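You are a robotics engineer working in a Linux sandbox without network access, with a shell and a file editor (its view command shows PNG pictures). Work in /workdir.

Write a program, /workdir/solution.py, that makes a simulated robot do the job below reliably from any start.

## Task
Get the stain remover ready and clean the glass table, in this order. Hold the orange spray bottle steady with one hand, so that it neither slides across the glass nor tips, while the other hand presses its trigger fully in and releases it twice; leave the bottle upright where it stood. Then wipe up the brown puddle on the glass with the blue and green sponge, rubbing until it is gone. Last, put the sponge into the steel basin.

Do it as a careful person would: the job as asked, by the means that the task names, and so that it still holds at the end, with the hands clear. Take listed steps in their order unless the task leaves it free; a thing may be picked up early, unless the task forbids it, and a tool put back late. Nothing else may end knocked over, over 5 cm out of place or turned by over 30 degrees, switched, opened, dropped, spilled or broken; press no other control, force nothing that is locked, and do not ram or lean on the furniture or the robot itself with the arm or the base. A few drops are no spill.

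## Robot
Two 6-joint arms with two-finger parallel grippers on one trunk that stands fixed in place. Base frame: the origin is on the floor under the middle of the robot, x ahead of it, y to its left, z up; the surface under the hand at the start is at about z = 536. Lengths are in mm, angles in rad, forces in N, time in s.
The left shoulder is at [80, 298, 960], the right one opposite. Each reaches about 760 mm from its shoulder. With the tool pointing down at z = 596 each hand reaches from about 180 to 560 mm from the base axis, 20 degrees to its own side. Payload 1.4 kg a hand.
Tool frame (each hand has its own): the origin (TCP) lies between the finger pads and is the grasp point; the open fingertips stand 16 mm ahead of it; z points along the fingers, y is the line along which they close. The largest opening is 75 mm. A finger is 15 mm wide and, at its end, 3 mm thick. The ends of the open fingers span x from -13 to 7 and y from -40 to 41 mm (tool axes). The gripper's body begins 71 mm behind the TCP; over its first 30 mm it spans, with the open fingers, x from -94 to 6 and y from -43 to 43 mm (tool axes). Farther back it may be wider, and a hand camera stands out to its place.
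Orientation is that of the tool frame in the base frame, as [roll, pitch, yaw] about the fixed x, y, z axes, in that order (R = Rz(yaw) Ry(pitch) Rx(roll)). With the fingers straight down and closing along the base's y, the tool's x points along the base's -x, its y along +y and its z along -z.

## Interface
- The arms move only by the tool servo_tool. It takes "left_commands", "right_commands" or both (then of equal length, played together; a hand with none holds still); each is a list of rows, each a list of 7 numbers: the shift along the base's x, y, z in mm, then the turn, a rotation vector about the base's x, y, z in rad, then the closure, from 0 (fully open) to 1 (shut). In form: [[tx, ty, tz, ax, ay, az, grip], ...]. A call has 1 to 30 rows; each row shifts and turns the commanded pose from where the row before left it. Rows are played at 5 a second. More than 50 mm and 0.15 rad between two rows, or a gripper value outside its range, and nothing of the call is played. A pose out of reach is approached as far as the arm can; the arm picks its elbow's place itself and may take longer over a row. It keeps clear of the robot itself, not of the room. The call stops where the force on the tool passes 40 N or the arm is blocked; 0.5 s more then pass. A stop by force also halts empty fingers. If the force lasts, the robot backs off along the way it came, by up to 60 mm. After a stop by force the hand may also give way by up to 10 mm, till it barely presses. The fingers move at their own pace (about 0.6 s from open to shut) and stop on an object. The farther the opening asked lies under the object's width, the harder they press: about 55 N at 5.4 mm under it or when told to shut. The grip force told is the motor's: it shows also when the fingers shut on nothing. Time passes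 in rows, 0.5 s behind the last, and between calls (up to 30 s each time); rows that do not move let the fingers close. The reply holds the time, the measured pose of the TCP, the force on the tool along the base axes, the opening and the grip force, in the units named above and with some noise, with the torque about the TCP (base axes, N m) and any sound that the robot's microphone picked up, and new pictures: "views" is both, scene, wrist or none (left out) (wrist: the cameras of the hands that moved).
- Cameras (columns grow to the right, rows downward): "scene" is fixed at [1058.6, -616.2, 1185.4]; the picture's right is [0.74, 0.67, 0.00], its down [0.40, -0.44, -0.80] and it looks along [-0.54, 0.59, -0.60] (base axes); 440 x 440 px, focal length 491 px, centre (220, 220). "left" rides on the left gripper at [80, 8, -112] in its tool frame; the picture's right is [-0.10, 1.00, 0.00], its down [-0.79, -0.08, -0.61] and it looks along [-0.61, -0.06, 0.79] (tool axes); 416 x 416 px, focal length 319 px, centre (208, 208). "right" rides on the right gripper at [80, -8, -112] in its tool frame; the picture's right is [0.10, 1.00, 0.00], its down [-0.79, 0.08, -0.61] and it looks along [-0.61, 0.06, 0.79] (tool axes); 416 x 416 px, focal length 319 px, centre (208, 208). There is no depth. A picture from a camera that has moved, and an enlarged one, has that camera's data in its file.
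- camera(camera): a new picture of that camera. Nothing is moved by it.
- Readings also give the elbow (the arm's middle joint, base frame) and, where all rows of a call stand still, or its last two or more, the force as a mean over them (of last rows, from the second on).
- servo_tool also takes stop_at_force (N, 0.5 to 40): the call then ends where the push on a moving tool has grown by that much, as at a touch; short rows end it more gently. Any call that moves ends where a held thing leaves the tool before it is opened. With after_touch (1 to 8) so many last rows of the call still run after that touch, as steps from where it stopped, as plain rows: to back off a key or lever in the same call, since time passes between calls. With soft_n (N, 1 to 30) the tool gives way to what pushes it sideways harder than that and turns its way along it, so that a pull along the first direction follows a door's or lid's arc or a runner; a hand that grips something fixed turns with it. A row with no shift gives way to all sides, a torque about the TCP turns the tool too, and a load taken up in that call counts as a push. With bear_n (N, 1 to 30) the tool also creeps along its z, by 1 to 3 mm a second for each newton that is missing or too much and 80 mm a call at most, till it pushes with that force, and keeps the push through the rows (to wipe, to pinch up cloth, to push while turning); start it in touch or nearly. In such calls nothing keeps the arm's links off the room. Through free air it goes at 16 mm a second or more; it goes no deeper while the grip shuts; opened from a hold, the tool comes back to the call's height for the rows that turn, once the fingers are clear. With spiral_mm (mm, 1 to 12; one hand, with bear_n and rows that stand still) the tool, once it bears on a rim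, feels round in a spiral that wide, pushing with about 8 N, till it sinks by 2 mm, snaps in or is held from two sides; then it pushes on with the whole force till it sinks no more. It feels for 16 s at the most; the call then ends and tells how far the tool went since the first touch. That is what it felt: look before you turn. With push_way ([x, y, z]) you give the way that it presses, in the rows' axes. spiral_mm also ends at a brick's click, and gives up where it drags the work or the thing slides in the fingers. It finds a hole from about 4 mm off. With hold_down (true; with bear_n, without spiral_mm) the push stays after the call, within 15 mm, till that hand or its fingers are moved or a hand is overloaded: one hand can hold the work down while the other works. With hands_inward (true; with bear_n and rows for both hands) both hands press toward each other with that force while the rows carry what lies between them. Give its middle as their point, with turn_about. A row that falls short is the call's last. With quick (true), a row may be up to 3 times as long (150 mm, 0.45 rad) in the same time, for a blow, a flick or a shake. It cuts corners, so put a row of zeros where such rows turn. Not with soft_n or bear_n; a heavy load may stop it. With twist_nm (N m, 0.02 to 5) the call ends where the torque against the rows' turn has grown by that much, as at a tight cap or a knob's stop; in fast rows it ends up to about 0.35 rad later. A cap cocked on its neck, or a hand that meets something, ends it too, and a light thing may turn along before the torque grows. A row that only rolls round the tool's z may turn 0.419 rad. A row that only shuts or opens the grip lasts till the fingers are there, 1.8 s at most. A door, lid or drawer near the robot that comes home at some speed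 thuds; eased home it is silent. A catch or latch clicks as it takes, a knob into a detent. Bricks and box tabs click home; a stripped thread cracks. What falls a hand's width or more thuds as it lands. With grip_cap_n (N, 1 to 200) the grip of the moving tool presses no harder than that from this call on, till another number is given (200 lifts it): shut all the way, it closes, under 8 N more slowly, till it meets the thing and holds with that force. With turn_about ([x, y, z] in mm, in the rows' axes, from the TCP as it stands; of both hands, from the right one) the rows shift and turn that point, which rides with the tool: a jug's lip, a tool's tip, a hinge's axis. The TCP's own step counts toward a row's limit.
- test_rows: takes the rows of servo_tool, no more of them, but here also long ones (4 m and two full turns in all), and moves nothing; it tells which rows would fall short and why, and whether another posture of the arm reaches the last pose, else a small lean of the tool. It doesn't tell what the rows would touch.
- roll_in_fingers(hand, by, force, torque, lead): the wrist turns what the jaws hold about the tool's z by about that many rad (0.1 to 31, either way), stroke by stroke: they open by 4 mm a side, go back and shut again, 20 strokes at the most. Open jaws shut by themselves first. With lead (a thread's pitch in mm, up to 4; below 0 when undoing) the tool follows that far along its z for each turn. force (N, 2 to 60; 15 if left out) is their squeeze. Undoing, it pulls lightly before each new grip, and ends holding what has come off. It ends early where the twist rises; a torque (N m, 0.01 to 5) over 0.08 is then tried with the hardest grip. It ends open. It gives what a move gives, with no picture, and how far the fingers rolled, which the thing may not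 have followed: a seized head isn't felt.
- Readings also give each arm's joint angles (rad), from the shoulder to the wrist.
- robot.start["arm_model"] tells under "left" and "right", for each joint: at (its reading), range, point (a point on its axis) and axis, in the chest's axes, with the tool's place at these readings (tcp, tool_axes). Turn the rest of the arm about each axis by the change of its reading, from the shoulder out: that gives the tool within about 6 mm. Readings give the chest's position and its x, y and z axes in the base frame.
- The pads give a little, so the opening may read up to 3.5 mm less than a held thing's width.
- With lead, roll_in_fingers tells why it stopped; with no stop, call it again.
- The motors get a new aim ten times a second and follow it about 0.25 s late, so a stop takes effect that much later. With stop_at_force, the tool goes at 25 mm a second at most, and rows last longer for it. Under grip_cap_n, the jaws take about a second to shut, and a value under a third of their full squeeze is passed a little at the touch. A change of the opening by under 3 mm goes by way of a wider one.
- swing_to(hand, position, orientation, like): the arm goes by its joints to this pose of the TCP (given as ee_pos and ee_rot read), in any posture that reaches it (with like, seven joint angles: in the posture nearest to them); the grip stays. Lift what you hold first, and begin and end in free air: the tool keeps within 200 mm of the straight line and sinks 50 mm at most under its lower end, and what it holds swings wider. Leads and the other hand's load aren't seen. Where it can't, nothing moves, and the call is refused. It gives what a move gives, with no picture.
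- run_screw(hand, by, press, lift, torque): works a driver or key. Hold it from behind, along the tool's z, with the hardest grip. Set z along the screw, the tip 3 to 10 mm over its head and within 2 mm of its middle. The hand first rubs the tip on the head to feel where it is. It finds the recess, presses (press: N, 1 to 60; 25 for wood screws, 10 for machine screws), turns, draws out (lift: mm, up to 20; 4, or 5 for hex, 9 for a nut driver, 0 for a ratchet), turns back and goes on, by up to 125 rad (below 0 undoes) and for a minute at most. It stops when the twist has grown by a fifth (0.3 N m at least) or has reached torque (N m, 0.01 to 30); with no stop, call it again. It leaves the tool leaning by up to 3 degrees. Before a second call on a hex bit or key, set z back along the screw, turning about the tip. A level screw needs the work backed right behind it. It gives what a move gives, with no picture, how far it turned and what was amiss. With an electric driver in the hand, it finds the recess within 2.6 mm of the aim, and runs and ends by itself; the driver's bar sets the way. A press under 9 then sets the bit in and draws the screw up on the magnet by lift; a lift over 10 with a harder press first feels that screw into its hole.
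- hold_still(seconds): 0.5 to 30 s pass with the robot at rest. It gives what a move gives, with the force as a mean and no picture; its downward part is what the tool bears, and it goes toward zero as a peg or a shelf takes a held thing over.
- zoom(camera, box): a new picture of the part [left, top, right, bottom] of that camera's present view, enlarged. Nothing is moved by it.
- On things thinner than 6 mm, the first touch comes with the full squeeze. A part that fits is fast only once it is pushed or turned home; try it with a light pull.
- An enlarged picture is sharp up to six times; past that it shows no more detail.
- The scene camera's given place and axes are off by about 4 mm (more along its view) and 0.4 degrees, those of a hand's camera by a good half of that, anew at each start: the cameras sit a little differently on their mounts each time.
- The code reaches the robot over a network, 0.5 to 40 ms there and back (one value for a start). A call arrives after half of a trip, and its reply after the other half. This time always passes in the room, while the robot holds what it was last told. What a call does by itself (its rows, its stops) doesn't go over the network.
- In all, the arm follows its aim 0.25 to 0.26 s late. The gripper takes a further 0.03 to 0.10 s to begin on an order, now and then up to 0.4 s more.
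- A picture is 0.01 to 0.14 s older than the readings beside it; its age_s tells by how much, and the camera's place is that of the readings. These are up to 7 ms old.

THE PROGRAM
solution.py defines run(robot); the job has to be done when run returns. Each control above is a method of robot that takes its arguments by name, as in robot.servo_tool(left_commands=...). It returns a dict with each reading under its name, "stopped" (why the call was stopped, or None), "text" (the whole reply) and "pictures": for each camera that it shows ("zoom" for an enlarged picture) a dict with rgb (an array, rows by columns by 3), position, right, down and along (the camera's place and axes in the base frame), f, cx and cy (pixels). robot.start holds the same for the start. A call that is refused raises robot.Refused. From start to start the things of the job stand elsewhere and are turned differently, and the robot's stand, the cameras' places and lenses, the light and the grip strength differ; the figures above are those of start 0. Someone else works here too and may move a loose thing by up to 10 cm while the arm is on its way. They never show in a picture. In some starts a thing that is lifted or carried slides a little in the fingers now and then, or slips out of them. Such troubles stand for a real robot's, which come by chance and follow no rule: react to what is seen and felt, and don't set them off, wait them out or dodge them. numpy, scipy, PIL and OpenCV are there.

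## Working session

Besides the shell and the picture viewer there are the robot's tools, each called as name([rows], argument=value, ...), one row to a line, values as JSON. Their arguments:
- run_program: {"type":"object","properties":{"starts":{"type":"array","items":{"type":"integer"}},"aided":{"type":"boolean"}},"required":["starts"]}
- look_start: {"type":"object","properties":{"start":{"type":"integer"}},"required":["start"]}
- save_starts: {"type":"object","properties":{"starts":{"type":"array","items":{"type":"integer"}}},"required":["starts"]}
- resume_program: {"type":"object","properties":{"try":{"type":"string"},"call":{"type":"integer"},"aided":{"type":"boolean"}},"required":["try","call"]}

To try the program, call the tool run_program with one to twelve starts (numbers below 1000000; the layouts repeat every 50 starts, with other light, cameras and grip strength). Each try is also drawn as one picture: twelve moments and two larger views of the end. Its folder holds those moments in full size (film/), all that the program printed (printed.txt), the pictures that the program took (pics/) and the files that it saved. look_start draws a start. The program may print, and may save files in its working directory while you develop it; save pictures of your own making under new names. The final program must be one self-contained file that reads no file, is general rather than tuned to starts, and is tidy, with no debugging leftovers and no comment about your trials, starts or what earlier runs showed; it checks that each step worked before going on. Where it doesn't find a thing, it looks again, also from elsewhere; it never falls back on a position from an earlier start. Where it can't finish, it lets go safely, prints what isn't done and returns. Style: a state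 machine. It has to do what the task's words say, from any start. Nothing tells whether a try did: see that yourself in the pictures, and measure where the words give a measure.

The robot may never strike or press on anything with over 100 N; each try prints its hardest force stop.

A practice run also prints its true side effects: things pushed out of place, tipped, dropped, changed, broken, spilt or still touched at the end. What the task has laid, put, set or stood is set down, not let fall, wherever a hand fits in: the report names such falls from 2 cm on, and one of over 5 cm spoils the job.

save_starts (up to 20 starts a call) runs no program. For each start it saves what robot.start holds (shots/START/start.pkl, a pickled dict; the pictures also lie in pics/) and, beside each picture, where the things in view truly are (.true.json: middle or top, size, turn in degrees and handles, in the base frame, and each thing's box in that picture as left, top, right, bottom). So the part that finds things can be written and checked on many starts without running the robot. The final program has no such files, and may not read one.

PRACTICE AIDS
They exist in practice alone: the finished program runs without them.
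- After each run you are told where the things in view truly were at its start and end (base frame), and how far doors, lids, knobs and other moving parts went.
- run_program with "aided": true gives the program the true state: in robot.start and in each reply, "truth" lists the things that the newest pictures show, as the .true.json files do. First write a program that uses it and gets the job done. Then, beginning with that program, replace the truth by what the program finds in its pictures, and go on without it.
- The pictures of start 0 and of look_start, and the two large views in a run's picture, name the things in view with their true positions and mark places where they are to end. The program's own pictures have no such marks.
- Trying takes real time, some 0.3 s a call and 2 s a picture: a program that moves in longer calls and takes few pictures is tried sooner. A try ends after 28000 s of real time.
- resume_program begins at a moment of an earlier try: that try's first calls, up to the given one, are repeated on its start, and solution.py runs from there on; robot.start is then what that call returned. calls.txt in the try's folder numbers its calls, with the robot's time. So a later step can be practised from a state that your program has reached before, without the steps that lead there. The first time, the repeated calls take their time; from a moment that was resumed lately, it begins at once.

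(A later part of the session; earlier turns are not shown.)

View /workdir/a.png

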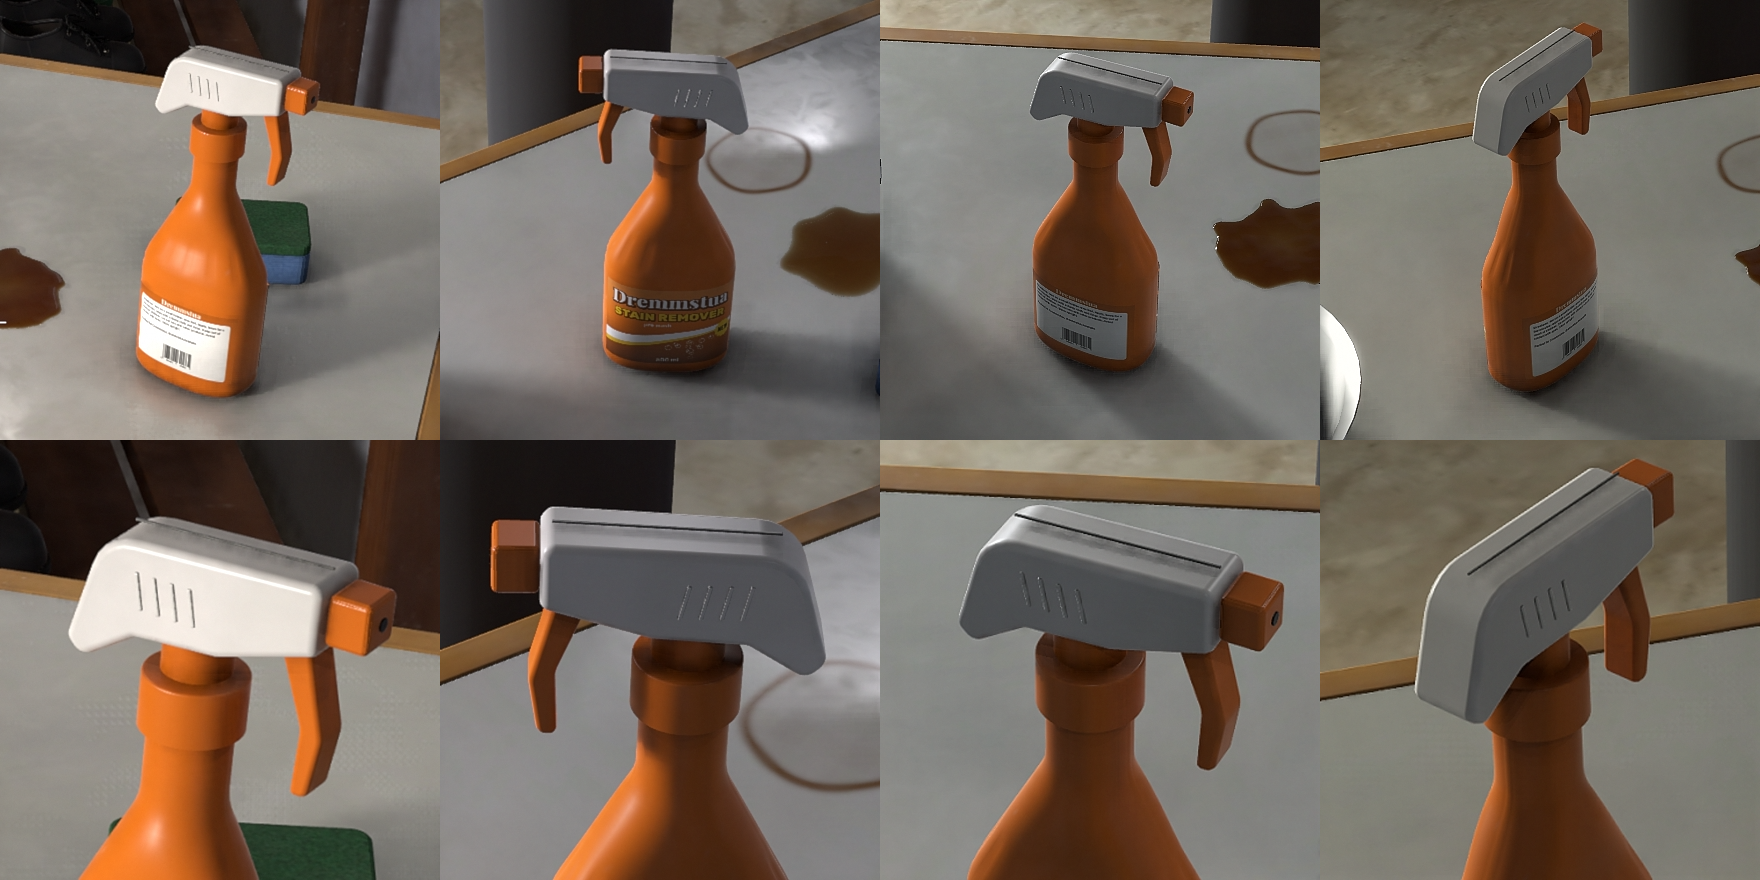

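```bash
cd /workdir; cat > rect.py <<'E'
import pickle,numpy as np,cv2
from PIL import Image
def proj(p,X):
    d=np.asarray(X,float)-p['position']; z=d@p['along']
    return np.stack([p['cx']+p['f']*(d@p['right'])/z,p['cy']+p['f']*(d@p['down'])/z],-1)
ims=[]
for s in [0,18,23]:
    o=pickle.load(open(f'runs/004_start{s}/out.pkl','rb'))
    b=o['start']['truth'][0]; c=np.array(b['centre']); a=np.radians(b['yaw']+180)
    f=np.array([np.cos(a),np.sin(a),0])
    S=4
    u,z=np.meshgrid(np.arange(-65,65,1/S),np.arange(240,-10,-1/S))
    X=np.array([c[0],c[1],536])+u[...,None]*f+z[...,None]*np.array([0,0,1])
    p=o['z'][0]['pictures']['zoom']; uv=proj(p,X).astype(np.float32)
    im=cv2.remap(p['rgb'],uv[...,0]-.5,uv[...,1]-.5,cv2.INTER_CUBIC)
    for x in range(-60,61,10):
        cv2.line(im,((x+65)*S,0),((x+65)*S,1000),(0,255,255) if x==0 else (0,120,120),1); cv2.putText(im,str(x),((x+65)*S-10,12),0,0.4,(255,255,255))
    for zz in range(0,240,10):
        cv2.line(im,(0,(240-zz)*S),(520,(240-zz)*S),(0,120,120),1); cv2.putText(im,str(zz),(0,(240-zz)*S),0,0.4,(255,255,255))
    ims.append(im)
Image.fromarray(np.hstack(ims)).save('a.png')
E
python3 rect.py
```

```text
(no output)
```

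View /workdir/a.png

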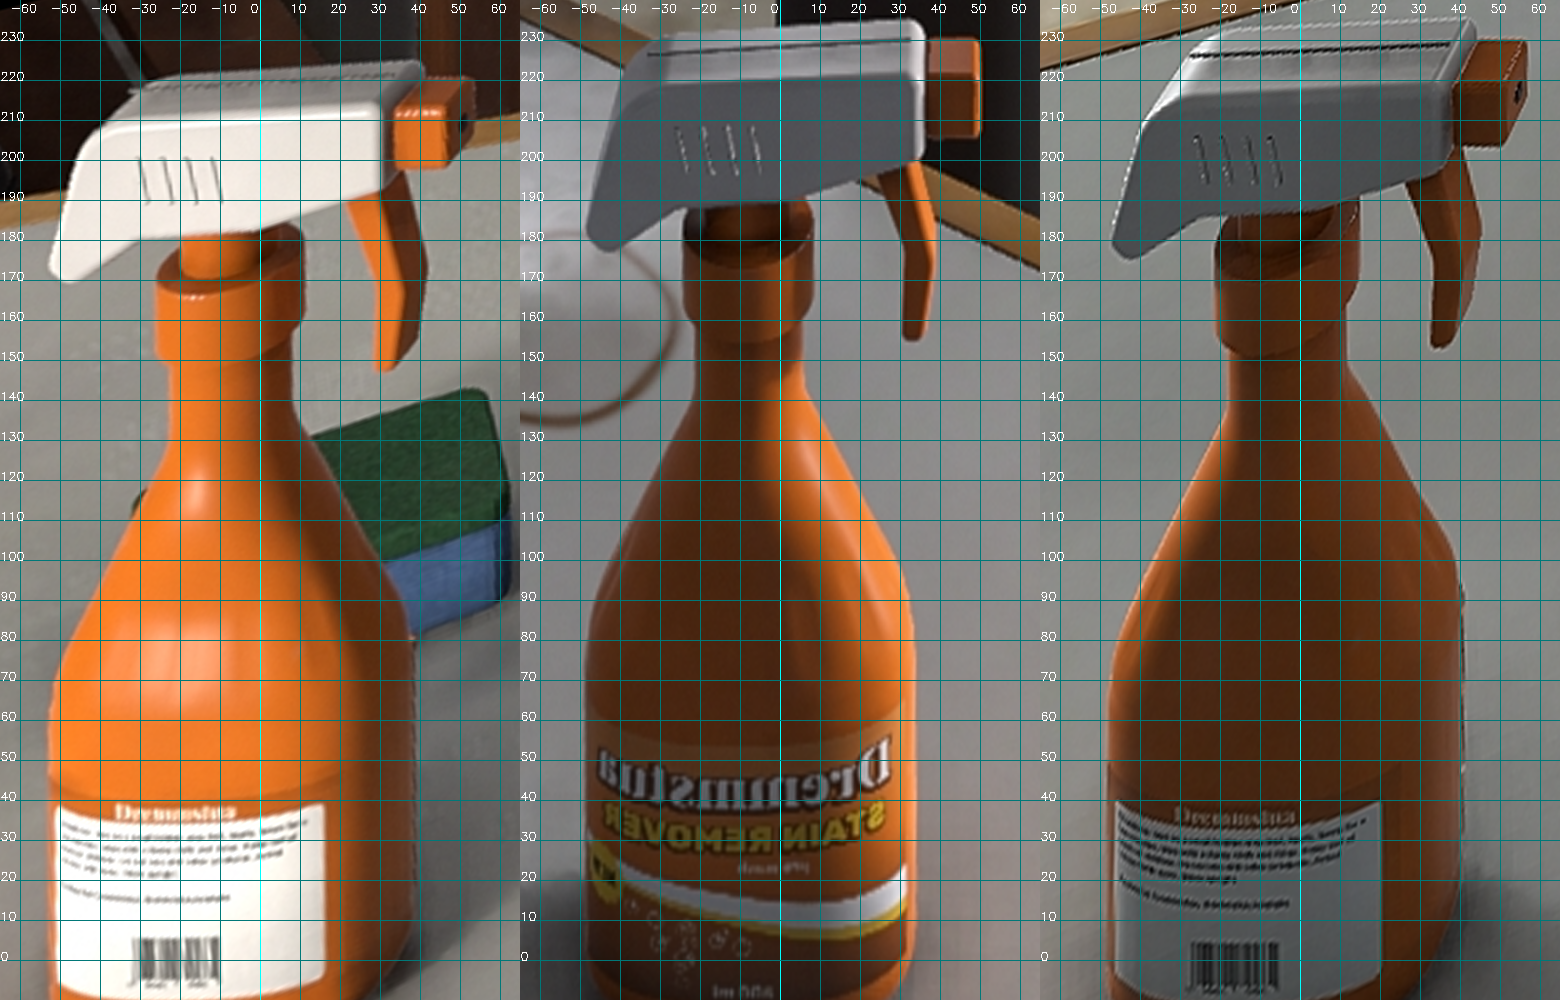

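```bash
cd /workdir; mkdir -p dev; cat > dev/kin.py <<'E'
import numpy as np
from scipy.spatial.transform import Rotation as Rot
def rotm(axis,a):
    x,y,z=axis; K=np.array([[0,-z,y],[z,0,-x],[-y,x,0]])
    return np.eye(3)+np.sin(a)*K+(1-np.cos(a))*K@K
class Arm:
    def __init__(s,start,hand):
        m=start['arm_model'][hand]; k=[0,1,3,4,5,6]
        s.at=np.array(m['at'])[k]; s.rng=np.array(m['range'])[k]
        c=np.array(start['chest position'])
        s.pt=np.array(m['point'])[k]+c; s.ax=np.array(m['axis'])[k]; s.ax/=np.linalg.norm(s.ax,axis=1)[:,None]
        s.p0=np.array(m['tcp'])+c; s.R0=Rot.from_matrix(np.array(m['tool_axes']).T).as_matrix()
    def fk(s,q):
        R=np.eye(3);t=np.zeros(3);P=[];A=[]
        for i in range(6):
            P.append(R@s.pt[i]+t);A.append(R@s.ax[i])
            Ri=rotm(s.ax[i],q[i]-s.at[i]); t=t+R@(s.pt[i]-Ri@s.pt[i]); R=R@Ri
        return R@s.p0+t,R@s.R0,np.array(P),np.array(A)
    def ik(s,p,R,q0=None,margin=0.0,n=60):
        q=np.array(s.at if q0 is None else q0,float)
        for it in range(n):
            pp,RR,P,A=s.fk(q)
            e=np.r_[p-pp,200*Rot.from_matrix(R@RR.T).as_rotvec()]
            if np.abs(e).max()<0.3: return q,True
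            J=np.vstack([np.cross(A,pp-P).T,200*A.T])
            dq=np.linalg.solve(J.T@J+100*np.eye(6),J.T@e)
            dq*=min(1,0.4/np.abs(dq).max())
            q=np.clip(q+dq,s.rng[:,0]+margin,s.rng[:,1]-margin)
        return q,False
E
cat > solution.py <<'E'
import pickle, numpy as np
from scipy.spatial.transform import Rotation as Rot
def proj(p,X):
    d=np.array(X)-p['position']; z=d@p['along']
    return np.array([p['cx']+p['f']*(d@p['right'])/z,p['cy']+p['f']*(d@p['down'])/z]),z
def run(robot):
    s=robot.start; last=s
    out={'start':s,'z':[]}
    sc=s['pictures']['scene']
    def go(h,p,R,g=0):
        nonlocal last
        p0=np.array(last[h+'_ee_pos']);R0=Rot.from_euler('xyz',last[h+'_ee_rot'])
        d=np.array(p)-p0; w=(Rot.from_matrix(R)*R0.inv()).as_rotvec()
        n=int(max(np.linalg.norm(d)/30,np.linalg.norm(w)/0.12))+1
        rows=[list(d/n)+list(w/n)+[g]]*n
        last=robot.servo_tool(**{h+'_commands':rows})
        print(np.round(np.array(last[h+'_ee_pos'])-p,1),np.degrees((Rot.from_euler('xyz',last[h+'_ee_rot'])*Rot.from_matrix(R).inv()).as_rotvec()).round(1),last[h+'_contact_force'],last['stopped'])
    def shot(h,r=170):
        p0=np.array(last[h+'_ee_pos']);R0=Rot.from_euler('xyz',last[h+'_ee_rot']).as_matrix()
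        u,z=proj(sc,p0+R0@[-10,0,-110]); hh=r*sc['f']/z
        z=robot.zoom(camera='scene',box=[float(max(0,u[0]-hh)),float(max(0,u[1]-hh)),float(min(440,u[0]+hh)),float(min(440,u[1]+hh))])
        out['z'].append((last,z))
    D=np.diag([-1.,1,-1])
    for a,g in ((0,0),(45,0),(90,0),(90,0.6),(-45,0),(-90,0)):
        go('left',[430,230,650],Rot.from_euler('z',a,degrees=True).as_matrix()@D,g)
        shot('left')
    go('left',[480,230,720],D)
    go('left',[560,250,720],Rot.from_euler('y',-70,degrees=True).as_matrix()@D);shot('left')
    print(last['text'])
    pickle.dump(out,open('out.pkl','wb'))
E
```

```text
(no output)
```

run_program(starts=[21], aided=true)

```text
start 21: the program ran to its end; ended at 20 s after 15 calls; force stops 0; side effects: sponge was laid on the spill, not wiped over it; picture: runs/005_start21/film.png
truly, at the start (base frame, mm): small spray bottle middle [410.0, -121.0, 648.0], turned 152.0 degrees; small spray bottle trigger middle [437.0, -135.0, 716.0], turned to -0.0 degrees (shut 0.0, open 20.0); sponge middle [626.0, 228.0, 552.0]; steel basin middle [676.0, -208.0, 575.0], turned 2.0 degrees
truly, at the end (base frame, mm): small spray bottle middle [410.0, -121.0, 648.0], turned 152.0 degrees; small spray bottle trigger middle [437.0, -135.0, 716.0], turned to -0.0 degrees (shut 0.0, open 20.0); sponge middle [626.0, 228.0, 552.0]; steel basin middle [676.0, -208.0, 575.0], turned 2.0 degrees
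truly, parts that move: small spray bottle trigger turns from 0 (shut) to 20 (open) degrees: -0 at the start, -0 to -0 on the way, -0 at the end
[0.1 0.  3.8] [ 0.5 -0.1  0.2] [-5.1, -0.4, 2.9] None
[-4.5  0.4 -7.9] [-0.1  0.8 -0.8] [5.1, -1.3, -3.3] None
[ 1.1 -0.2 -0.3] [ 0.3 -0.1  0.4] [1.5, -0.6, -2.6] None
[0.5 0.  0.1] [ 0.4 -0.2  0.3] [2.7, 0.8, -1.9] None
[2.8 0.9 3.9] [-0.4  0.7  0.4] [-1.1, 0.6, 0.2] None
[-3.1  1.  -3.9] [-0.   0.6  0.3] [2.5, -0.6, -3.3] None
[ 3.1 -2.4  6.7] [ 0.6 -0.2 -1. ] [-8.7, 0.8, 2.3] None
[ 3.5 -2.5  3.9] [-0.7 -0.1  0.1] [0.3, -0.7, 3.3] None
time: 20.3
left_ee_pos: [563.5, 247.5, 723.9]
left_ee_rot: [-3.105, 1.223, -3.105]
left_contact_force: [0.3, -0.7, 3.3]
left_ft_torque: [0.0, 0.09, 0.07]
left_opening: 74.8
left_grip_force: 0.0
left_joint angles: [0.141, 1.035, 0.0, 2.15, -1.264, 1.7, 0.061]
left_elbow: [302.8, 265.7, 1094.5]
right_ee_pos: [419.0, -196.6, 876.9]
right_ee_rot: [3.133, 0.007, -3.142]
right_contact_force: [0.6, -0.5, 1.1]
right_ft_torque: [-0.01, -0.06, 0.0]
right_opening: 74.7
right_grip_force: 0.0
right_joint angles: [0.248, 0.599, 0.0, 1.456, 1.079, 1.564, 0.248]
right_elbow: [223.6, -260.2, 1177.8]
left joints allow a turn about the tool's z of: [2.094, -1.92]
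chest position: [-0.1, 0.1, 960.1]
chest axes: [[1.0, 0.0, 0.0], [0.0, 1.0, 0.0], [0.0, 0.0, 1.0]]
```

```bash
cd /workdir; cat > dev/u.py <<'E'
import numpy as np,pickle,cv2
from PIL import Image
from scipy.spatial.transform import Rotation as Rot
def proj(p,X):
    d=np.asarray(X,float)-p['position']; z=d@p['along']
    return np.stack([p['cx']+p['f']*(d@p['right'])/z,p['cy']+p['f']*(d@p['down'])/z],-1)
def mont(ims,cols,size=None,path='/workdir/a.png'):
    ims=[np.asarray(i) for i in ims]
    if size: ims=[cv2.resize(i,(size,size),interpolation=cv2.INTER_AREA) for i in ims]
    h=max(i.shape[0] for i in ims);w=max(i.shape[1] for i in ims)
    rows=(len(ims)+cols-1)//cols
    M=np.zeros((rows*h,cols*w,3),np.uint8)
    for k,i in enumerate(ims): M[k//cols*h:k//cols*h+i.shape[0],k%cols*w:k%cols*w+i.shape[1]]=i
    Image.fromarray(M).save(path)
def gam(im,g=0.5): return (255*(im/255.)**g).astype(np.uint8)
E
python3 -c "
import sys;sys.path.insert(0,'dev')
from u import *
o=pickle.load(open('runs/005_start21/out.pkl','rb'))
ims=[]
for l,z in o['z']:
    p=z['pictures']['zoom'];im=gam(p['rgb']).copy()
    P=np.array(l['left_ee_pos']);R=Rot.from_euler('xyz',l['left_ee_rot']).as_matrix()
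    def line(a,b,c):
        u=proj(p,[P+R@a,P+R@b]).astype(int);cv2.line(im,tuple(u[0]),tuple(u[1]),c,1)
    line([0,0,0],[20,0,0],(255,0,0));line([0,0,0],[0,20,0],(0,255,0));line([0,0,0],[0,0,16],(0,0,255))
    for zz in(-71,-101):
        c=[[-94,-43,zz],[6,-43,zz],[6,43,zz],[-94,43,zz]]
        for i in range(4): line(c[i],c[i-1],(255,255,0))
    u=proj(p,P+R@[80,8,-112]).astype(int);cv2.circle(im,tuple(u),3,(255,0,255))
    ims.append(im)
mont(ims,4)
"
```

```text
(no output)
```

View /workdir/a.png

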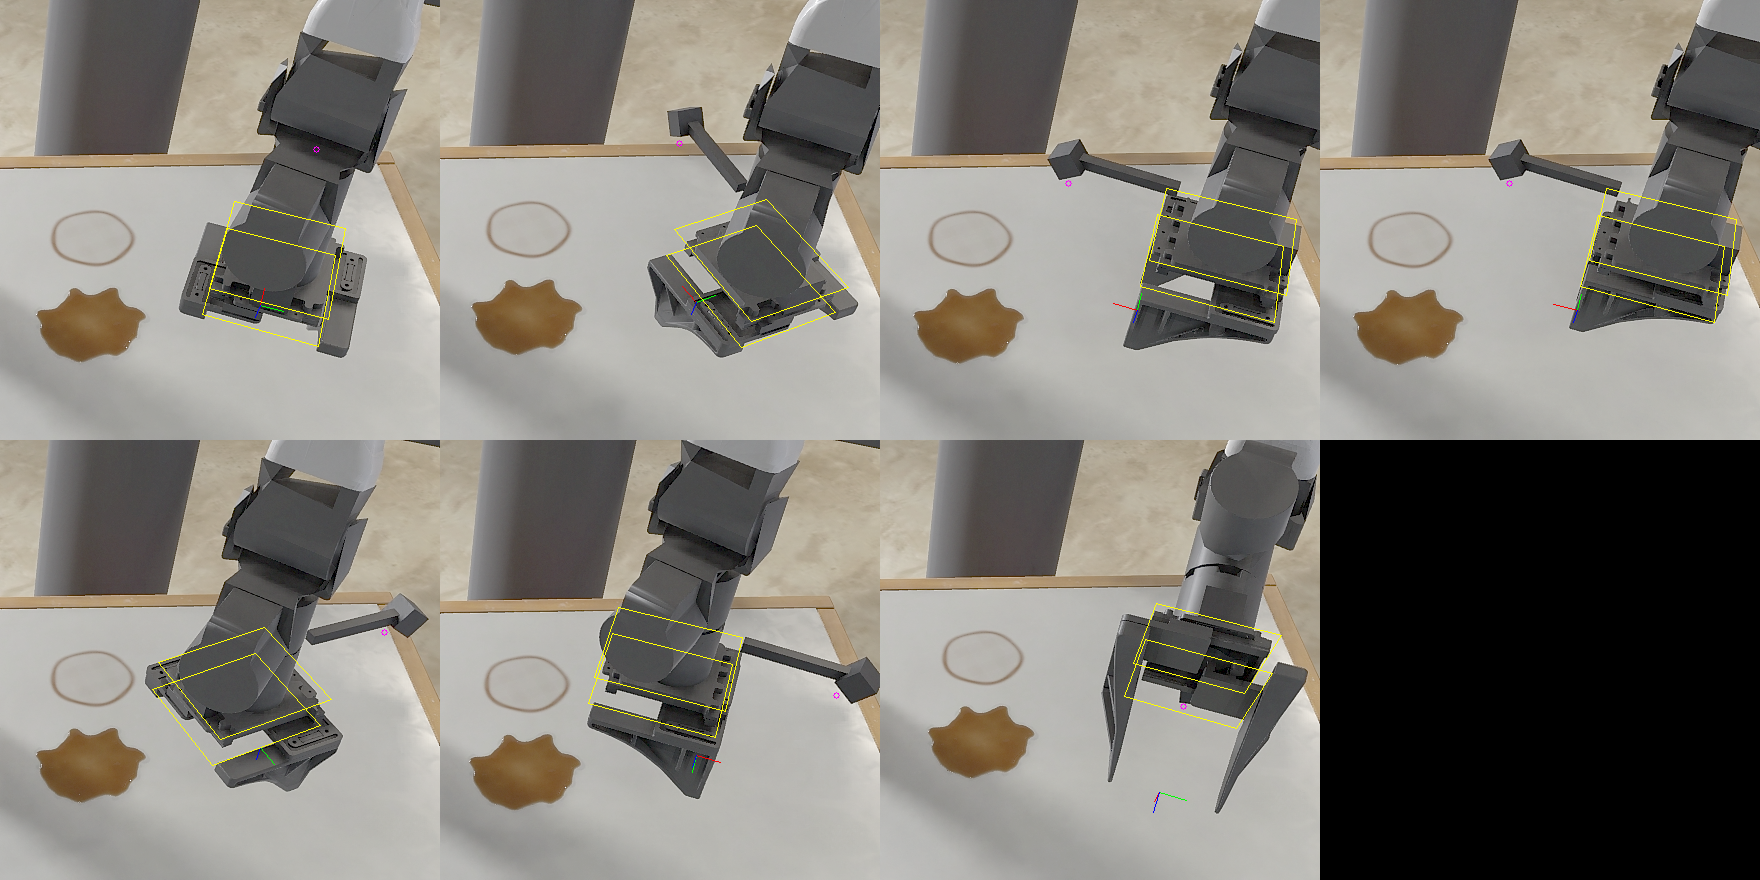

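```bash
cd /workdir; ls runs/005_start21/pics | head -5; python3 - <<'E'
s=open('solution.py').read()
i=s.index("    D=np.diag")
s=s[:i]+'''    D=np.diag([-1.,1,-1])
    P=np.array([470,190,720.])
    v=P+[0,0,100]-sc['position'];v/=np.linalg.norm(v)
    z=np.array([0,0,-1.]);z-=v*(z@v);z/=np.linalg.norm(z)
    go('left',P,D)
    for y in (v,np.cross(v,z),-v):
        if y@D[:,1]<-0.5: y=-y
        R=np.array([np.cross(y,z),y,z]).T
        go('left',P,R);go('left',P,R);shot('left',150)
    print(last['text'])
    pickle.dump(out,open('out.pkl','wb'))
'''
open('solution.py','w').write(s)
E
```

```text
000_left.json
000_left.png
000_right.json
000_right.png
000_scene.json
```

run_program(starts=[13], aided=true)

```text
start 13: the program ran to its end; ended at 14 s after 10 calls; force stops 0; side effects: sponge was laid on the spill, not wiped over it; picture: runs/006_start13/film.png
truly, at the start (base frame, mm): small spray bottle middle [525.0, -83.0, 648.0], turned -33.0 degrees; small spray bottle trigger middle [499.0, -66.0, 716.0], turned to -0.0 degrees (shut 0.0, open 20.0); sponge middle [530.0, 329.0, 552.0]; steel basin middle [675.0, -295.0, 575.0], turned 59.0 degrees
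truly, at the end (base frame, mm): small spray bottle middle [525.0, -83.0, 648.0], turned -33.0 degrees; small spray bottle trigger middle [499.0, -66.0, 716.0], turned to -0.0 degrees (shut 0.0, open 20.0); sponge middle [530.0, 329.0, 552.0]; steel basin middle [675.0, -295.0, 575.0], turned 59.0 degrees
truly, parts that move: small spray bottle trigger turns from 0 (shut) to 20 (open) degrees: -0 at the start, -0 to -0 on the way, -0 at the end
[-0.9 -0.1  4.5] [-0.1 -0.4  0.3] [-6.4, 1.8, 3.0] None
[-1.6  1.5 -9.2] [-0.4  0.9 -0.5] [3.5, -0.4, -2.2] None
[ 1.2 -1.2  1. ] [ 0.1 -0.6 -0.1] [0.8, 0.7, -2.3] None
[ 2.2 -0.4  7.1] [-0.8 -0.6  0.4] [-1.0, 1.3, 1.3] None
[0.4 1.  0.3] [0.1 0.2 0.1] [-4.5, 1.5, 3.0] None
[-0.8  0.4 -3.8] [ 0.7  0.1 -0.1] [1.8, -1.6, 0.0] None
[-1.6  0.1 -4.1] [ 0.5  0.2 -0.1] [2.3, -1.4, -1.8] None
time: 14.2
left_ee_pos: [468.4, 190.1, 715.9]
left_ee_rot: [2.7, -0.009, 1.407]
left_contact_force: [2.3, -1.4, -1.8]
left_ft_torque: [0.03, 0.03, 0.01]
left_opening: 75.2
left_grip_force: 0.1
left_joint angles: [0.408, 0.763, 0.0, 2.089, -0.138, 1.682, -1.353]
left_elbow: [244.2, 220.9, 1149.1]
right_ee_pos: [372.0, -130.5, 908.4]
right_ee_rot: [3.131, 0.0, -3.141]
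right_contact_force: [-0.4, -0.8, 0.7]
right_ft_torque: [-0.01, 0.0, -0.03]
right_opening: 75.2
right_grip_force: 0.0
right_joint angles: [0.442, 0.494, 0.0, 1.491, 1.152, 1.562, 0.44]
right_elbow: [191.2, -239.5, 1191.5]
left joints allow a turn about the tool's z of: [0.698, -3.491]
chest position: [-0.1, -0.1, 960.1]
chest axes: [[1.0, 0.0, 0.0], [0.0, 1.0, 0.0], [0.0, 0.0, 1.0]]
```

```bash
cd /workdir; python3 -c "
import sys;sys.path.insert(0,'dev')
from u import *
o=pickle.load(open('runs/006_start13/out.pkl','rb'))
ims=[]
for k,(l,z) in enumerate(o['z']):
    p=z['pictures']['zoom']
    P=np.array(l['left_ee_pos']);R=Rot.from_euler('xyz',l['left_ee_rot']).as_matrix()
    S=2
    u,w=np.meshgrid(np.arange(-130,130,1/S),np.arange(-270,30,1/S))
    X=P+u[...,None]*R[:,1 if k==1 else 0]+w[...,None]*R[:,2]+(-20*R[:,0] if k==1 else 0)
    uv=proj(p,X).astype(np.float32)
    im=gam(cv2.remap(p['rgb'],uv[...,0]-.5,uv[...,1]-.5,cv2.INTER_CUBIC))
    for x in range(-120,121,20):
        cv2.line(im,((x+130)*S,0),((x+130)*S,1000),(0,255,255) if x==0 else (0,120,120),1); cv2.putText(im,str(x),((x+130)*S-10,12),0,0.4,(255,255,255))
    for zz in range(-260,30,20):
        cv2.line(im,(0,(270+zz)*S),(520,(270+zz)*S),(0,120,120),1); cv2.putText(im,str(zz),(0,(270+zz)*S),0,0.4,(255,255,255))
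    ims.append(im)
mont(ims,3)
"
```

```text
(no output)
```

View /workdir/a.png

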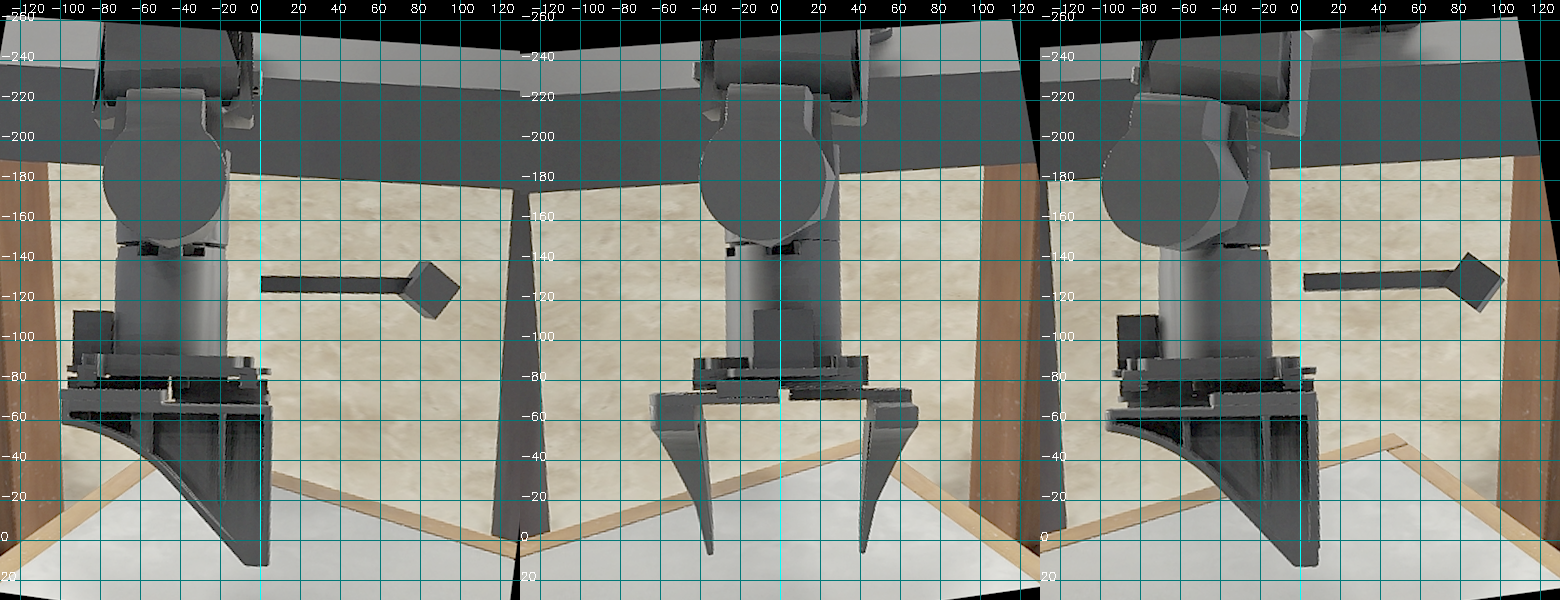

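```bash
cd /workdir; cp runs/004_start0/solution.py solution.py; sed -i '/print(/d' solution.py
```

```text
(no output)
```

run_program(starts=[3,5,9,14,19,22], aided=true)

```text
start 3: the program ran to its end; ended at 0 s after 2 calls; force stops 0; side effects: sponge was laid on the spill, not wiped over it; picture: runs/007_start3/film.png
truly, at the start (base frame, mm): small spray bottle middle [479.0, -30.0, 648.0], turned 169.0 degrees; small spray bottle trigger middle [509.0, -36.0, 716.0], turned to -0.0 degrees (shut 0.0, open 20.0); sponge middle [553.0, 191.0, 552.0]; steel basin middle [530.0, -336.0, 575.0], turned -67.0 degrees
truly, at the end (base frame, mm): small spray bottle middle [479.0, -30.0, 648.0], turned 169.0 degrees; small spray bottle trigger middle [509.0, -36.0, 716.0], turned to -0.0 degrees (shut 0.0, open 20.0); sponge middle [553.0, 191.0, 552.0]; steel basin middle [530.0, -336.0, 575.0], turned -67.0 degrees
truly, parts that move: small spray bottle trigger turns from 0 (shut) to 20 (open) degrees: -0 at the start, -0 to -0 on the way, -0 at the end

start 5: the program ran to its end; ended at 0 s after 2 calls; force stops 0; side effects: sponge was laid on the spill, not wiped over it; picture: runs/007_start5/film.png
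truly, at the start (base frame, mm): small spray bottle middle [508.0, -33.0, 648.0], turned -51.0 degrees; small spray bottle trigger middle [489.0, -9.0, 716.0], turned to -0.0 degrees (shut 0.0, open 20.0); sponge middle [537.0, 186.0, 552.0]; steel basin middle [678.0, -243.0, 575.0], turned 69.0 degrees
truly, at the end (base frame, mm): small spray bottle middle [508.0, -33.0, 648.0], turned -51.0 degrees; small spray bottle trigger middle [489.0, -9.0, 716.0], turned to -0.0 degrees (shut 0.0, open 20.0); sponge middle [537.0, 186.0, 552.0]; steel basin middle [678.0, -243.0, 575.0], turned 69.0 degrees
truly, parts that move: small spray bottle trigger turns from 0 (shut) to 20 (open) degrees: -0 at the start, -0 to -0 on the way, -0 at the end

start 9: the program ran to its end; ended at 0 s after 2 calls; force stops 0; side effects: sponge was laid on the spill, not wiped over it; picture: runs/007_start9/film.png
truly, at the start (base frame, mm): small spray bottle middle [597.0, 39.0, 648.0], turned 55.0 degrees; small spray bottle trigger middle [579.0, 14.0, 716.0], turned to -0.0 degrees (shut 0.0, open 20.0); sponge middle [482.0, 255.0, 552.0]; steel basin middle [467.0, -302.0, 575.0], turned -13.0 degrees
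truly, at the end (base frame, mm): small spray bottle middle [597.0, 39.0, 648.0], turned 55.0 degrees; small spray bottle trigger middle [579.0, 14.0, 716.0], turned to -0.0 degrees (shut 0.0, open 20.0); sponge middle [482.0, 255.0, 552.0]; steel basin middle [467.0, -302.0, 575.0], turned -13.0 degrees
truly, parts that move: small spray bottle trigger turns from 0 (shut) to 20 (open) degrees: -0 at the start, -0 to -0 on the way, -0 at the end

start 14: the program ran to its end; ended at 0 s after 2 calls; force stops 0; side effects: sponge was laid on the spill, not wiped over it; picture: runs/007_start14/film.png
truly, at the start (base frame, mm): small spray bottle middle [626.0, -24.0, 648.0], turned -75.0 degrees; small spray bottle trigger middle [618.0, 5.0, 716.0], turned to -0.0 degrees (shut 0.0, open 20.0); sponge middle [619.0, 267.0, 552.0]; steel basin middle [535.0, -338.0, 575.0], turned 114.0 degrees
truly, at the end (base frame, mm): small spray bottle middle [626.0, -24.0, 648.0], turned -75.0 degrees; small spray bottle trigger middle [618.0, 5.0, 716.0], turned to -0.0 degrees (shut 0.0, open 20.0); sponge middle [619.0, 267.0, 552.0]; steel basin middle [535.0, -338.0, 575.0], turned 114.0 degrees
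truly, parts that move: small spray bottle trigger turns from 0 (shut) to 20 (open) degrees: -0 at the start, -0 to -0 on the way, -0 at the end

start 19: the program ran to its end; ended at 0 s after 2 calls; force stops 0; side effects: sponge was laid on the spill, not wiped over it; picture: runs/007_start19/film.png
truly, at the start (base frame, mm): small spray bottle middle [472.0, -128.0, 648.0], turned 38.0 degrees; small spray bottle trigger middle [448.0, -146.0, 716.0], turned to -0.0 degrees (shut 0.0, open 20.0); sponge middle [423.0, 320.0, 552.0]; steel basin middle [713.0, -282.0, 575.0], turned 147.0 degrees
truly, at the end (base frame, mm): small spray bottle middle [472.0, -128.0, 648.0], turned 38.0 degrees; small spray bottle trigger middle [448.0, -146.0, 716.0], turned to -0.0 degrees (shut 0.0, open 20.0); sponge middle [423.0, 320.0, 552.0]; steel basin middle [713.0, -282.0, 575.0], turned 147.0 degrees
truly, parts that move: small spray bottle trigger turns from 0 (shut) to 20 (open) degrees: -0 at the start, -0 to -0 on the way, -0 at the end

start 22: the program ran to its end; ended at 0 s after 2 calls; force stops 0; side effects: sponge was laid on the spill, not wiped over it; picture: runs/007_start22/film.png
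truly, at the start (base frame, mm): small spray bottle middle [562.0, 96.0, 648.0], turned 57.0 degrees; small spray bottle trigger middle [545.0, 71.0, 716.0], turned to -0.0 degrees (shut 0.0, open 20.0); sponge middle [455.0, 252.0, 552.0]; steel basin middle [535.0, -279.0, 575.0], turned 144.0 degrees
truly, at the end (base frame, mm): small spray bottle middle [562.0, 96.0, 648.0], turned 57.0 degrees; small spray bottle trigger middle [545.0, 71.0, 716.0], turned to -0.0 degrees (shut 0.0, open 20.0); sponge middle [455.0, 252.0, 552.0]; steel basin middle [535.0, -279.0, 575.0], turned 144.0 degrees
truly, parts that move: small spray bottle trigger turns from 0 (shut) to 20 (open) degrees: -0 at the start, -0 to -0 on the way, -0 at the end
```

```bash
cd /workdir; cat > dev/shape.py <<'E'
import sys;sys.path.insert(0,'/workdir/dev')
from u import *
from scipy.optimize import least_squares
import glob
def ring(z,a,b,n=2.,k=32):
    t=np.linspace(0,2*np.pi,k,endpoint=False);c,s=np.cos(t),np.sin(t)
    return np.c_[a*np.sign(c)*np.abs(c)**(2/n),b*np.sign(s)*np.abs(s)**(2/n),np.full(k,z)]
def slab(prof,h): return np.array([[x,y,z] for x,z in prof for y in(-h,h)],float)
P0=dict(a0=38,b0=23,z1=6,a=41,b=26,n=2.6,z2=76,z3=92,a3=38,b3=24,n3=2.5,z35=115,a35=26.5,b35=19,z4=141,rn=13,zc0=161,zc1=181,rc=16,rs=10,
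 nx0=45,nx1=57.5,nz0=206,nz1=222,nh=8,
 tx0=32,tx1=40,tkx0=40,tkx1=46.5,tkz=179,tbx0=39,tbx1=44,tbz=156,th=6,
 hh=11,hfx=44,hft=225,hfb=202,hmx=8,hmz=193,hrx=-22,hrz=191,htx=-36,htz=180,hbx=-41,hbz=183,hux=-32,huz=216,hvx=-22,hvz=222)
def model(p):
    class q: pass
    q.__dict__
    g=type('g',(),p)
    body=np.vstack([ring(0,g.a0,g.b0,g.n),ring(g.z1,g.a,g.b,g.n),ring(g.z2,g.a,g.b,g.n),ring(g.z3,g.a3,g.b3,g.n3),ring(g.z35,g.a35,g.b35,2.3),ring(g.z4,g.rn,g.rn)])
    cyl=lambda r,a,b:np.vstack([ring(a,r,r,k=24),ring(b,r,r,k=24)])
    return [('body',body),('o',cyl(g.rn,g.z4-2,g.zc0+2)),('o',cyl(g.rc,g.zc0,g.zc1)),('o',cyl(g.rs,g.zc1,197)),
      ('o',slab([(g.nx0,g.nz0),(g.nx1,g.nz0),(g.nx1,g.nz1),(g.nx0,g.nz1)],g.nh)),
      ('o',slab([(g.tx0,202),(g.tx1,202),(g.tkx1,g.tkz),(g.tkx0,g.tkz)],g.th)),
      ('o',slab([(g.tbx0,g.tbz),(g.tbx1,g.tbz),(g.tkx1,g.tkz),(g.tkx0,g.tkz)],g.th)),
      ('h',slab([(g.hfx,g.hft),(g.hfx,g.hfb),(g.hmx,g.hmz),(g.hrx,g.hrz),(g.hux,g.huz),(g.hvx,g.hvz)],g.hh)),
      ('h',slab([(g.hrx,g.hrz),(g.htx,g.htz),(g.hbx,g.hbz),(g.hux,g.huz),(g.hvx,g.hvz)],g.hh))]
def feat(rgb):
    f=cv2.GaussianBlur(rgb.astype(np.float32),(0,0),0.8)
    h=(f[...,0]-f[...,1])/(f[...,0]+f[...,1]+12)
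    return np.clip((h-0.08)/0.14,0,1),f
def outline(parts,p,R,t,step=5):
    H=[];mask=np.zeros(p['rgb'].shape[:2],np.uint8)
    for nm,V in parts:
        uv=proj(p,V@R.T+t);i=cv2.convexHull(uv.astype(np.float32),returnPoints=False)[:,0];H.append((i,uv[i]))
        cv2.fillConvexPoly(mask,np.round((uv[i]-.5)*16).astype(np.int32),1,cv2.LINE_8,4)
    out=[]
    for k,(i,U) in enumerate(H):
        seg=np.roll(U,-1,0)-U;L=np.linalg.norm(seg,axis=1)+1e-9;c=np.r_[0,np.cumsum(L)]
        s=np.arange(step/2,c[-1],step);j=np.searchsorted(c,s,'right')-1;fr=(s-c[j])/L[j]
        n=np.c_[seg[j,1],-seg[j,0]]/L[j,None];u=U[j]+seg[j]*fr[:,None]
        ok=np.ones(len(s),bool)
        for d in(2.5,6):
            w=np.floor(u+d*n).astype(int);ins=(w>=8).all(1)&(w<mask.shape[0]-8).all(1);w=np.clip(w,0,mask.shape[0]-1)
            ok&=ins&(mask[w[:,1],w[:,0]]==0)
        for a in np.nonzero(ok)[0]: out.append((k,i[j[a]],i[(j[a]+1)%len(i)],fr[a],*n[a]))
    return np.array(out)
def pts(parts,S):
    off=np.r_[0,np.cumsum([len(v) for _,v in parts])];V=np.vstack([v for _,v in parts])
    k=S[:,0].astype(int);return V[off[k]+S[:,1].astype(int)]*(1-S[:,3:4])+V[off[k]+S[:,2].astype(int)]*S[:,3:4]
def search(F,u,n,head,L):
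    d=np.arange(-L-2,L+2.1,.5);xy=(u[:,None]+d[None,:,None]*n[:,None]-.5).astype(np.float32)
    o=cv2.remap(F[0],xy[...,0],xy[...,1],cv2.INTER_LINEAR);c=cv2.remap(F[1],xy[...,0],xy[...,1],cv2.INTER_LINEAR)
    go=(o[:,:-8]-o[:,8:]);gc=np.linalg.norm(c[:,2:-6]-c[:,6:-2],axis=2)
    g=np.where(head[:,None],gc/60,np.clip(go,0,1)*np.sqrt(gc/60))*np.exp(-.5*(d[4:-4]/L)**2)
    j=g.argmax(1);return d[4:-4][j],np.clip(g.max(1)*2,0,1)*(g.max(1)>0.12)
if __name__=='__main__':
    views=[];poses=[]
    for f in sorted(glob.glob('/workdir/runs/00[47]_start*/out.pkl')):
        o=pickle.load(open(f,'rb'));b=o['start']['truth'][0];tr=o['start']['truth'][1];a=np.radians(b['yaw']+180)
        R=Rot.from_euler('z',a).as_matrix();t=np.array([*b['centre'][:2],536])-8.3*R[:,0]
        poses.append((R,t))
        for z in o['z']: p=z['pictures']['zoom'];views.append((len(poses)-1,p,feat(p['rgb'])))
    keys=list(P0);x0=np.array([P0[k] for k in keys],float);x=np.r_[x0,np.zeros(3*len(poses))];nk=len(keys)
    for it,L in enumerate([30,20,14,10,8,6,5,4,4,3]):
        parts=model(dict(zip(keys,x)));obs=[]
        for pi,p,F in views:
            if it<2 and p['f']>2.2e3 and views[2*pi][1] is not p: continue
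            R,t=poses[pi];t=t+x[nk+3*pi:nk+3*pi+3];S=outline(parts,p,R,t);u=proj(p,pts(parts,S)@R.T+t)
            d,w=search(F,u,S[:,4:],S[:,0]>=7,L)
            if it<3:w=w*(S[:,0]<7)
            obs.append((pi,p,S,u+d[:,None]*S[:,4:],w))
        def res(x):
            parts=model(dict(zip(keys,x)));r=[(x[:nk]-x0)/np.where(x0<3,.3,3)*(30 if it<3 else 1),x[nk:]/4]
            for pi,p,S,tg,w in obs:
                R,t=poses[pi];u=proj(p,pts(parts,S)@R.T+t+x[nk+3*pi:nk+3*pi+3]);r.append(w*((u-tg)*S[:,4:]).sum(1))
            return np.concatenate(r)
        s=least_squares(res,x,loss='cauchy',f_scale=max(1,L/5),max_nfev=6);x=s.x;print(L,np.median(np.abs(s.fun)))
    print({k:round(float(v),1) for k,v in zip(keys,x)});print(x[nk:].reshape(-1,3).round(1))
    parts=model(dict(zip(keys,x)));ims=[]
    for pi,p,F in views:
        R,t=poses[pi];t=t+x[nk+3*pi:nk+3*pi+3];S=outline(parts,p,R,t,3);im=p['rgb'].copy()
        for u in proj(p,pts(parts,S)@R.T+t): im[int(u[1]),int(u[0])]=(0,255,0)
        ims.append(im)
    mont([ims[i] for i in(0,1,5,7,9,10,11,13)],4)
E
python3 dev/shape.py
```

```text
30 0.9493552077927364
20 0.4918761633192781
14 0.21188965249488223
10 0.67551431522057
8 0.5357270886863359
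6 0.48099884987940955
5 0.4466997486623433
4 0.42102819766558114
4 0.42102819766558114
3 4.351365074670276e-13
{'a0': 39.0, 'b0': 24.3, 'z1': 3.5, 'a': 40.8, 'b': 26.0, 'n': 2.6, 'z2': 74.4, 'z3': 83.5, 'a3': 39.5, 'b3': 23.2, 'n3': 2.7, 'z35': 126.8, 'a35': 17.3, 'b35': 16.6, 'z4': 136.4, 'rn': 13.5, 'zc0': 161.5, 'zc1': 177.0, 'rc': 16.4, 'rs': 21.3, 'nx0': 789.1, 'nx1': 57.6, 'nz0': 205.9, 'nz1': 220.5, 'nh': 7.4, 'tx0': 30.0, 'tx1': 39.4, 'tkx0': 39.6, 'tkx1': 46.6, 'tkz': 174.6, 'tbx0': 38.5, 'tbx1': 43.7, 'tbz': 154.7, 'th': 6.1, 'hh': 10.8, 'hfx': 43.2, 'hft': 223.2, 'hfb': 202.1, 'hmx': -2.6, 'hmz': 188.8, 'hrx': -46.6, 'hrz': 167.3, 'htx': -35.0, 'htz': 178.7, 'hbx': -39.7, 'hbz': 184.7, 'hux': -31.5, 'huz': 213.6, 'hvx': -23.5, 'hvz': 219.6}
[[ -1.5   4.2  -6.3]
 [-10.3   1.9  -0. ]
 [  1.1  -0.9   5.9]
 [ -8.5   1.1  -3.3]
 [  2.3  -6.1  -2.1]
 [  0.5   2.8   4.4]
 [ -4.5   1.   -2.4]
 [ -0.4   4.2   3.8]
 [  1.4   6.1  -2.8]
 [ -2.    5.   -5.7]]Traceback (most recent call last):
  File "/workdir/dev/shape.py", line 80, in <module>
    for u in proj(p,pts(parts,S)@R.T+t): im[int(u[1]),int(u[0])]=(0,255,0)
                                         ~~^^^^^^^^^^^^^^^^^^^^^
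IndexError: index 458 is out of bounds for axis 1 with size 440
```

View /workdir/a.png

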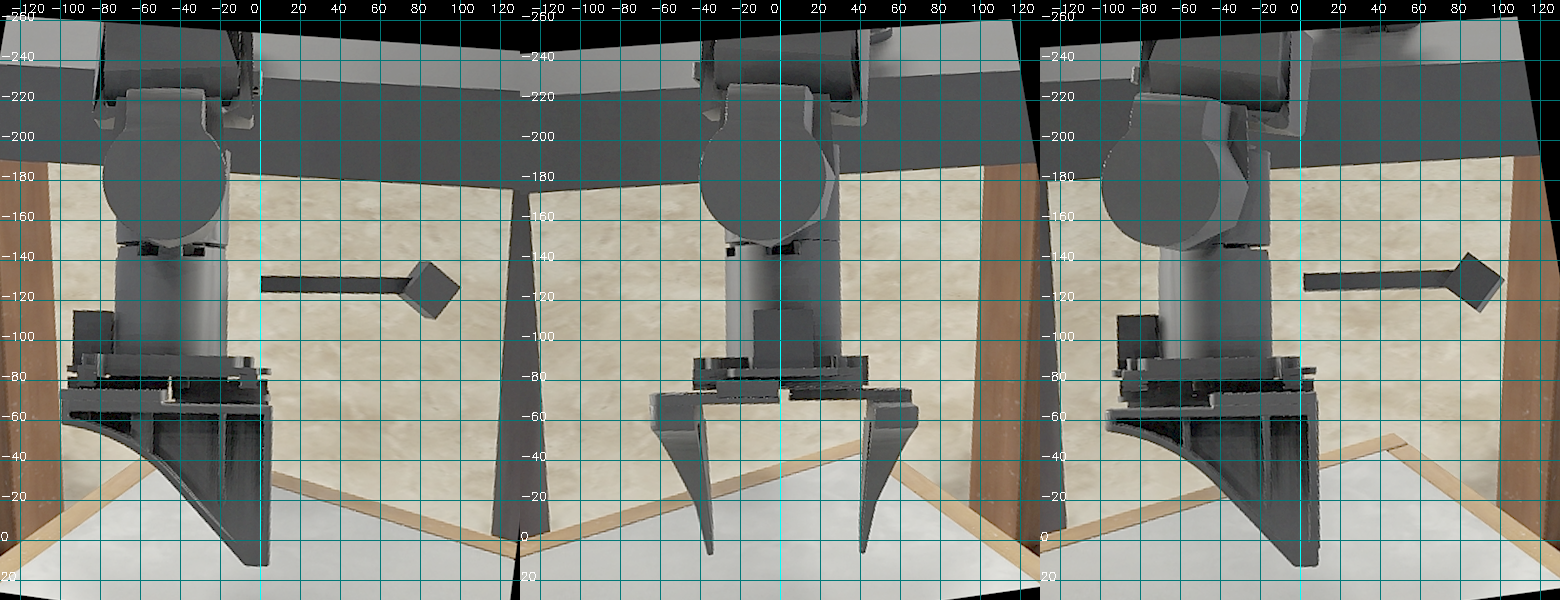

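```bash
cd /workdir; python3 - <<'E'
s=open('dev/shape.py').read()
s=s.replace("r.append(w*((u-tg)*S[:,4:]).sum(1))","e=((u-tg)*S[:,4:]).sum(1);c=max(1,L/5);r.append(w*e/(1+(e/c)**2)**.35)")
s=s.replace("loss='cauchy',f_scale=max(1,L/5),max_nfev=6","max_nfev=8")
s=s.replace("[30,20,14,10,8,6,5,4,4,3]","[30,20,14,10,8,8,6,6,5,4,4,3]")
open('dev/shape.py','w').write(s)
E
python3 dev/shape.py | head -13 | tail -2
```

```text
3 0.44416173164681927
{'a0': 38.7, 'b0': 24.1, 'z1': 3.9, 'a': 40.8, 'b': 26.0, 'n': 2.6, 'z2': 74.4, 'z3': 84.2, 'a3': 39.3, 'b3': 22.8, 'n3': 2.7, 'z35': 124.7, 'a35': 18.6, 'b35': 17.1, 'z4': 136.5, 'rn': 13.5, 'zc0': 161.7, 'zc1': 179.6, 'rc': 16.4, 'rs': 11.2, 'nx0': 44.1, 'nx1': 57.6, 'nz0': 206.1, 'nz1': 220.8, 'nh': 7.3, 'tx0': 30.1, 'tx1': 39.5, 'tkx0': 39.7, 'tkx1': 46.6, 'tkz': 174.8, 'tbx0': 38.5, 'tbx1': 43.7, 'tbz': 155.0, 'th': 6.1, 'hh': 10.9, 'hfx': 43.2, 'hft': 223.4, 'hfb': 202.8, 'hmx': 12.4, 'hmz': 193.2, 'hrx': -21.0, 'hrz': 188.1, 'htx': -34.5, 'htz': 179.1, 'hbx': -40.0, 'hbz': 183.7, 'hux': -31.5, 'huz': 213.9, 'hvx': -22.6, 'hvz': 219.8}
```

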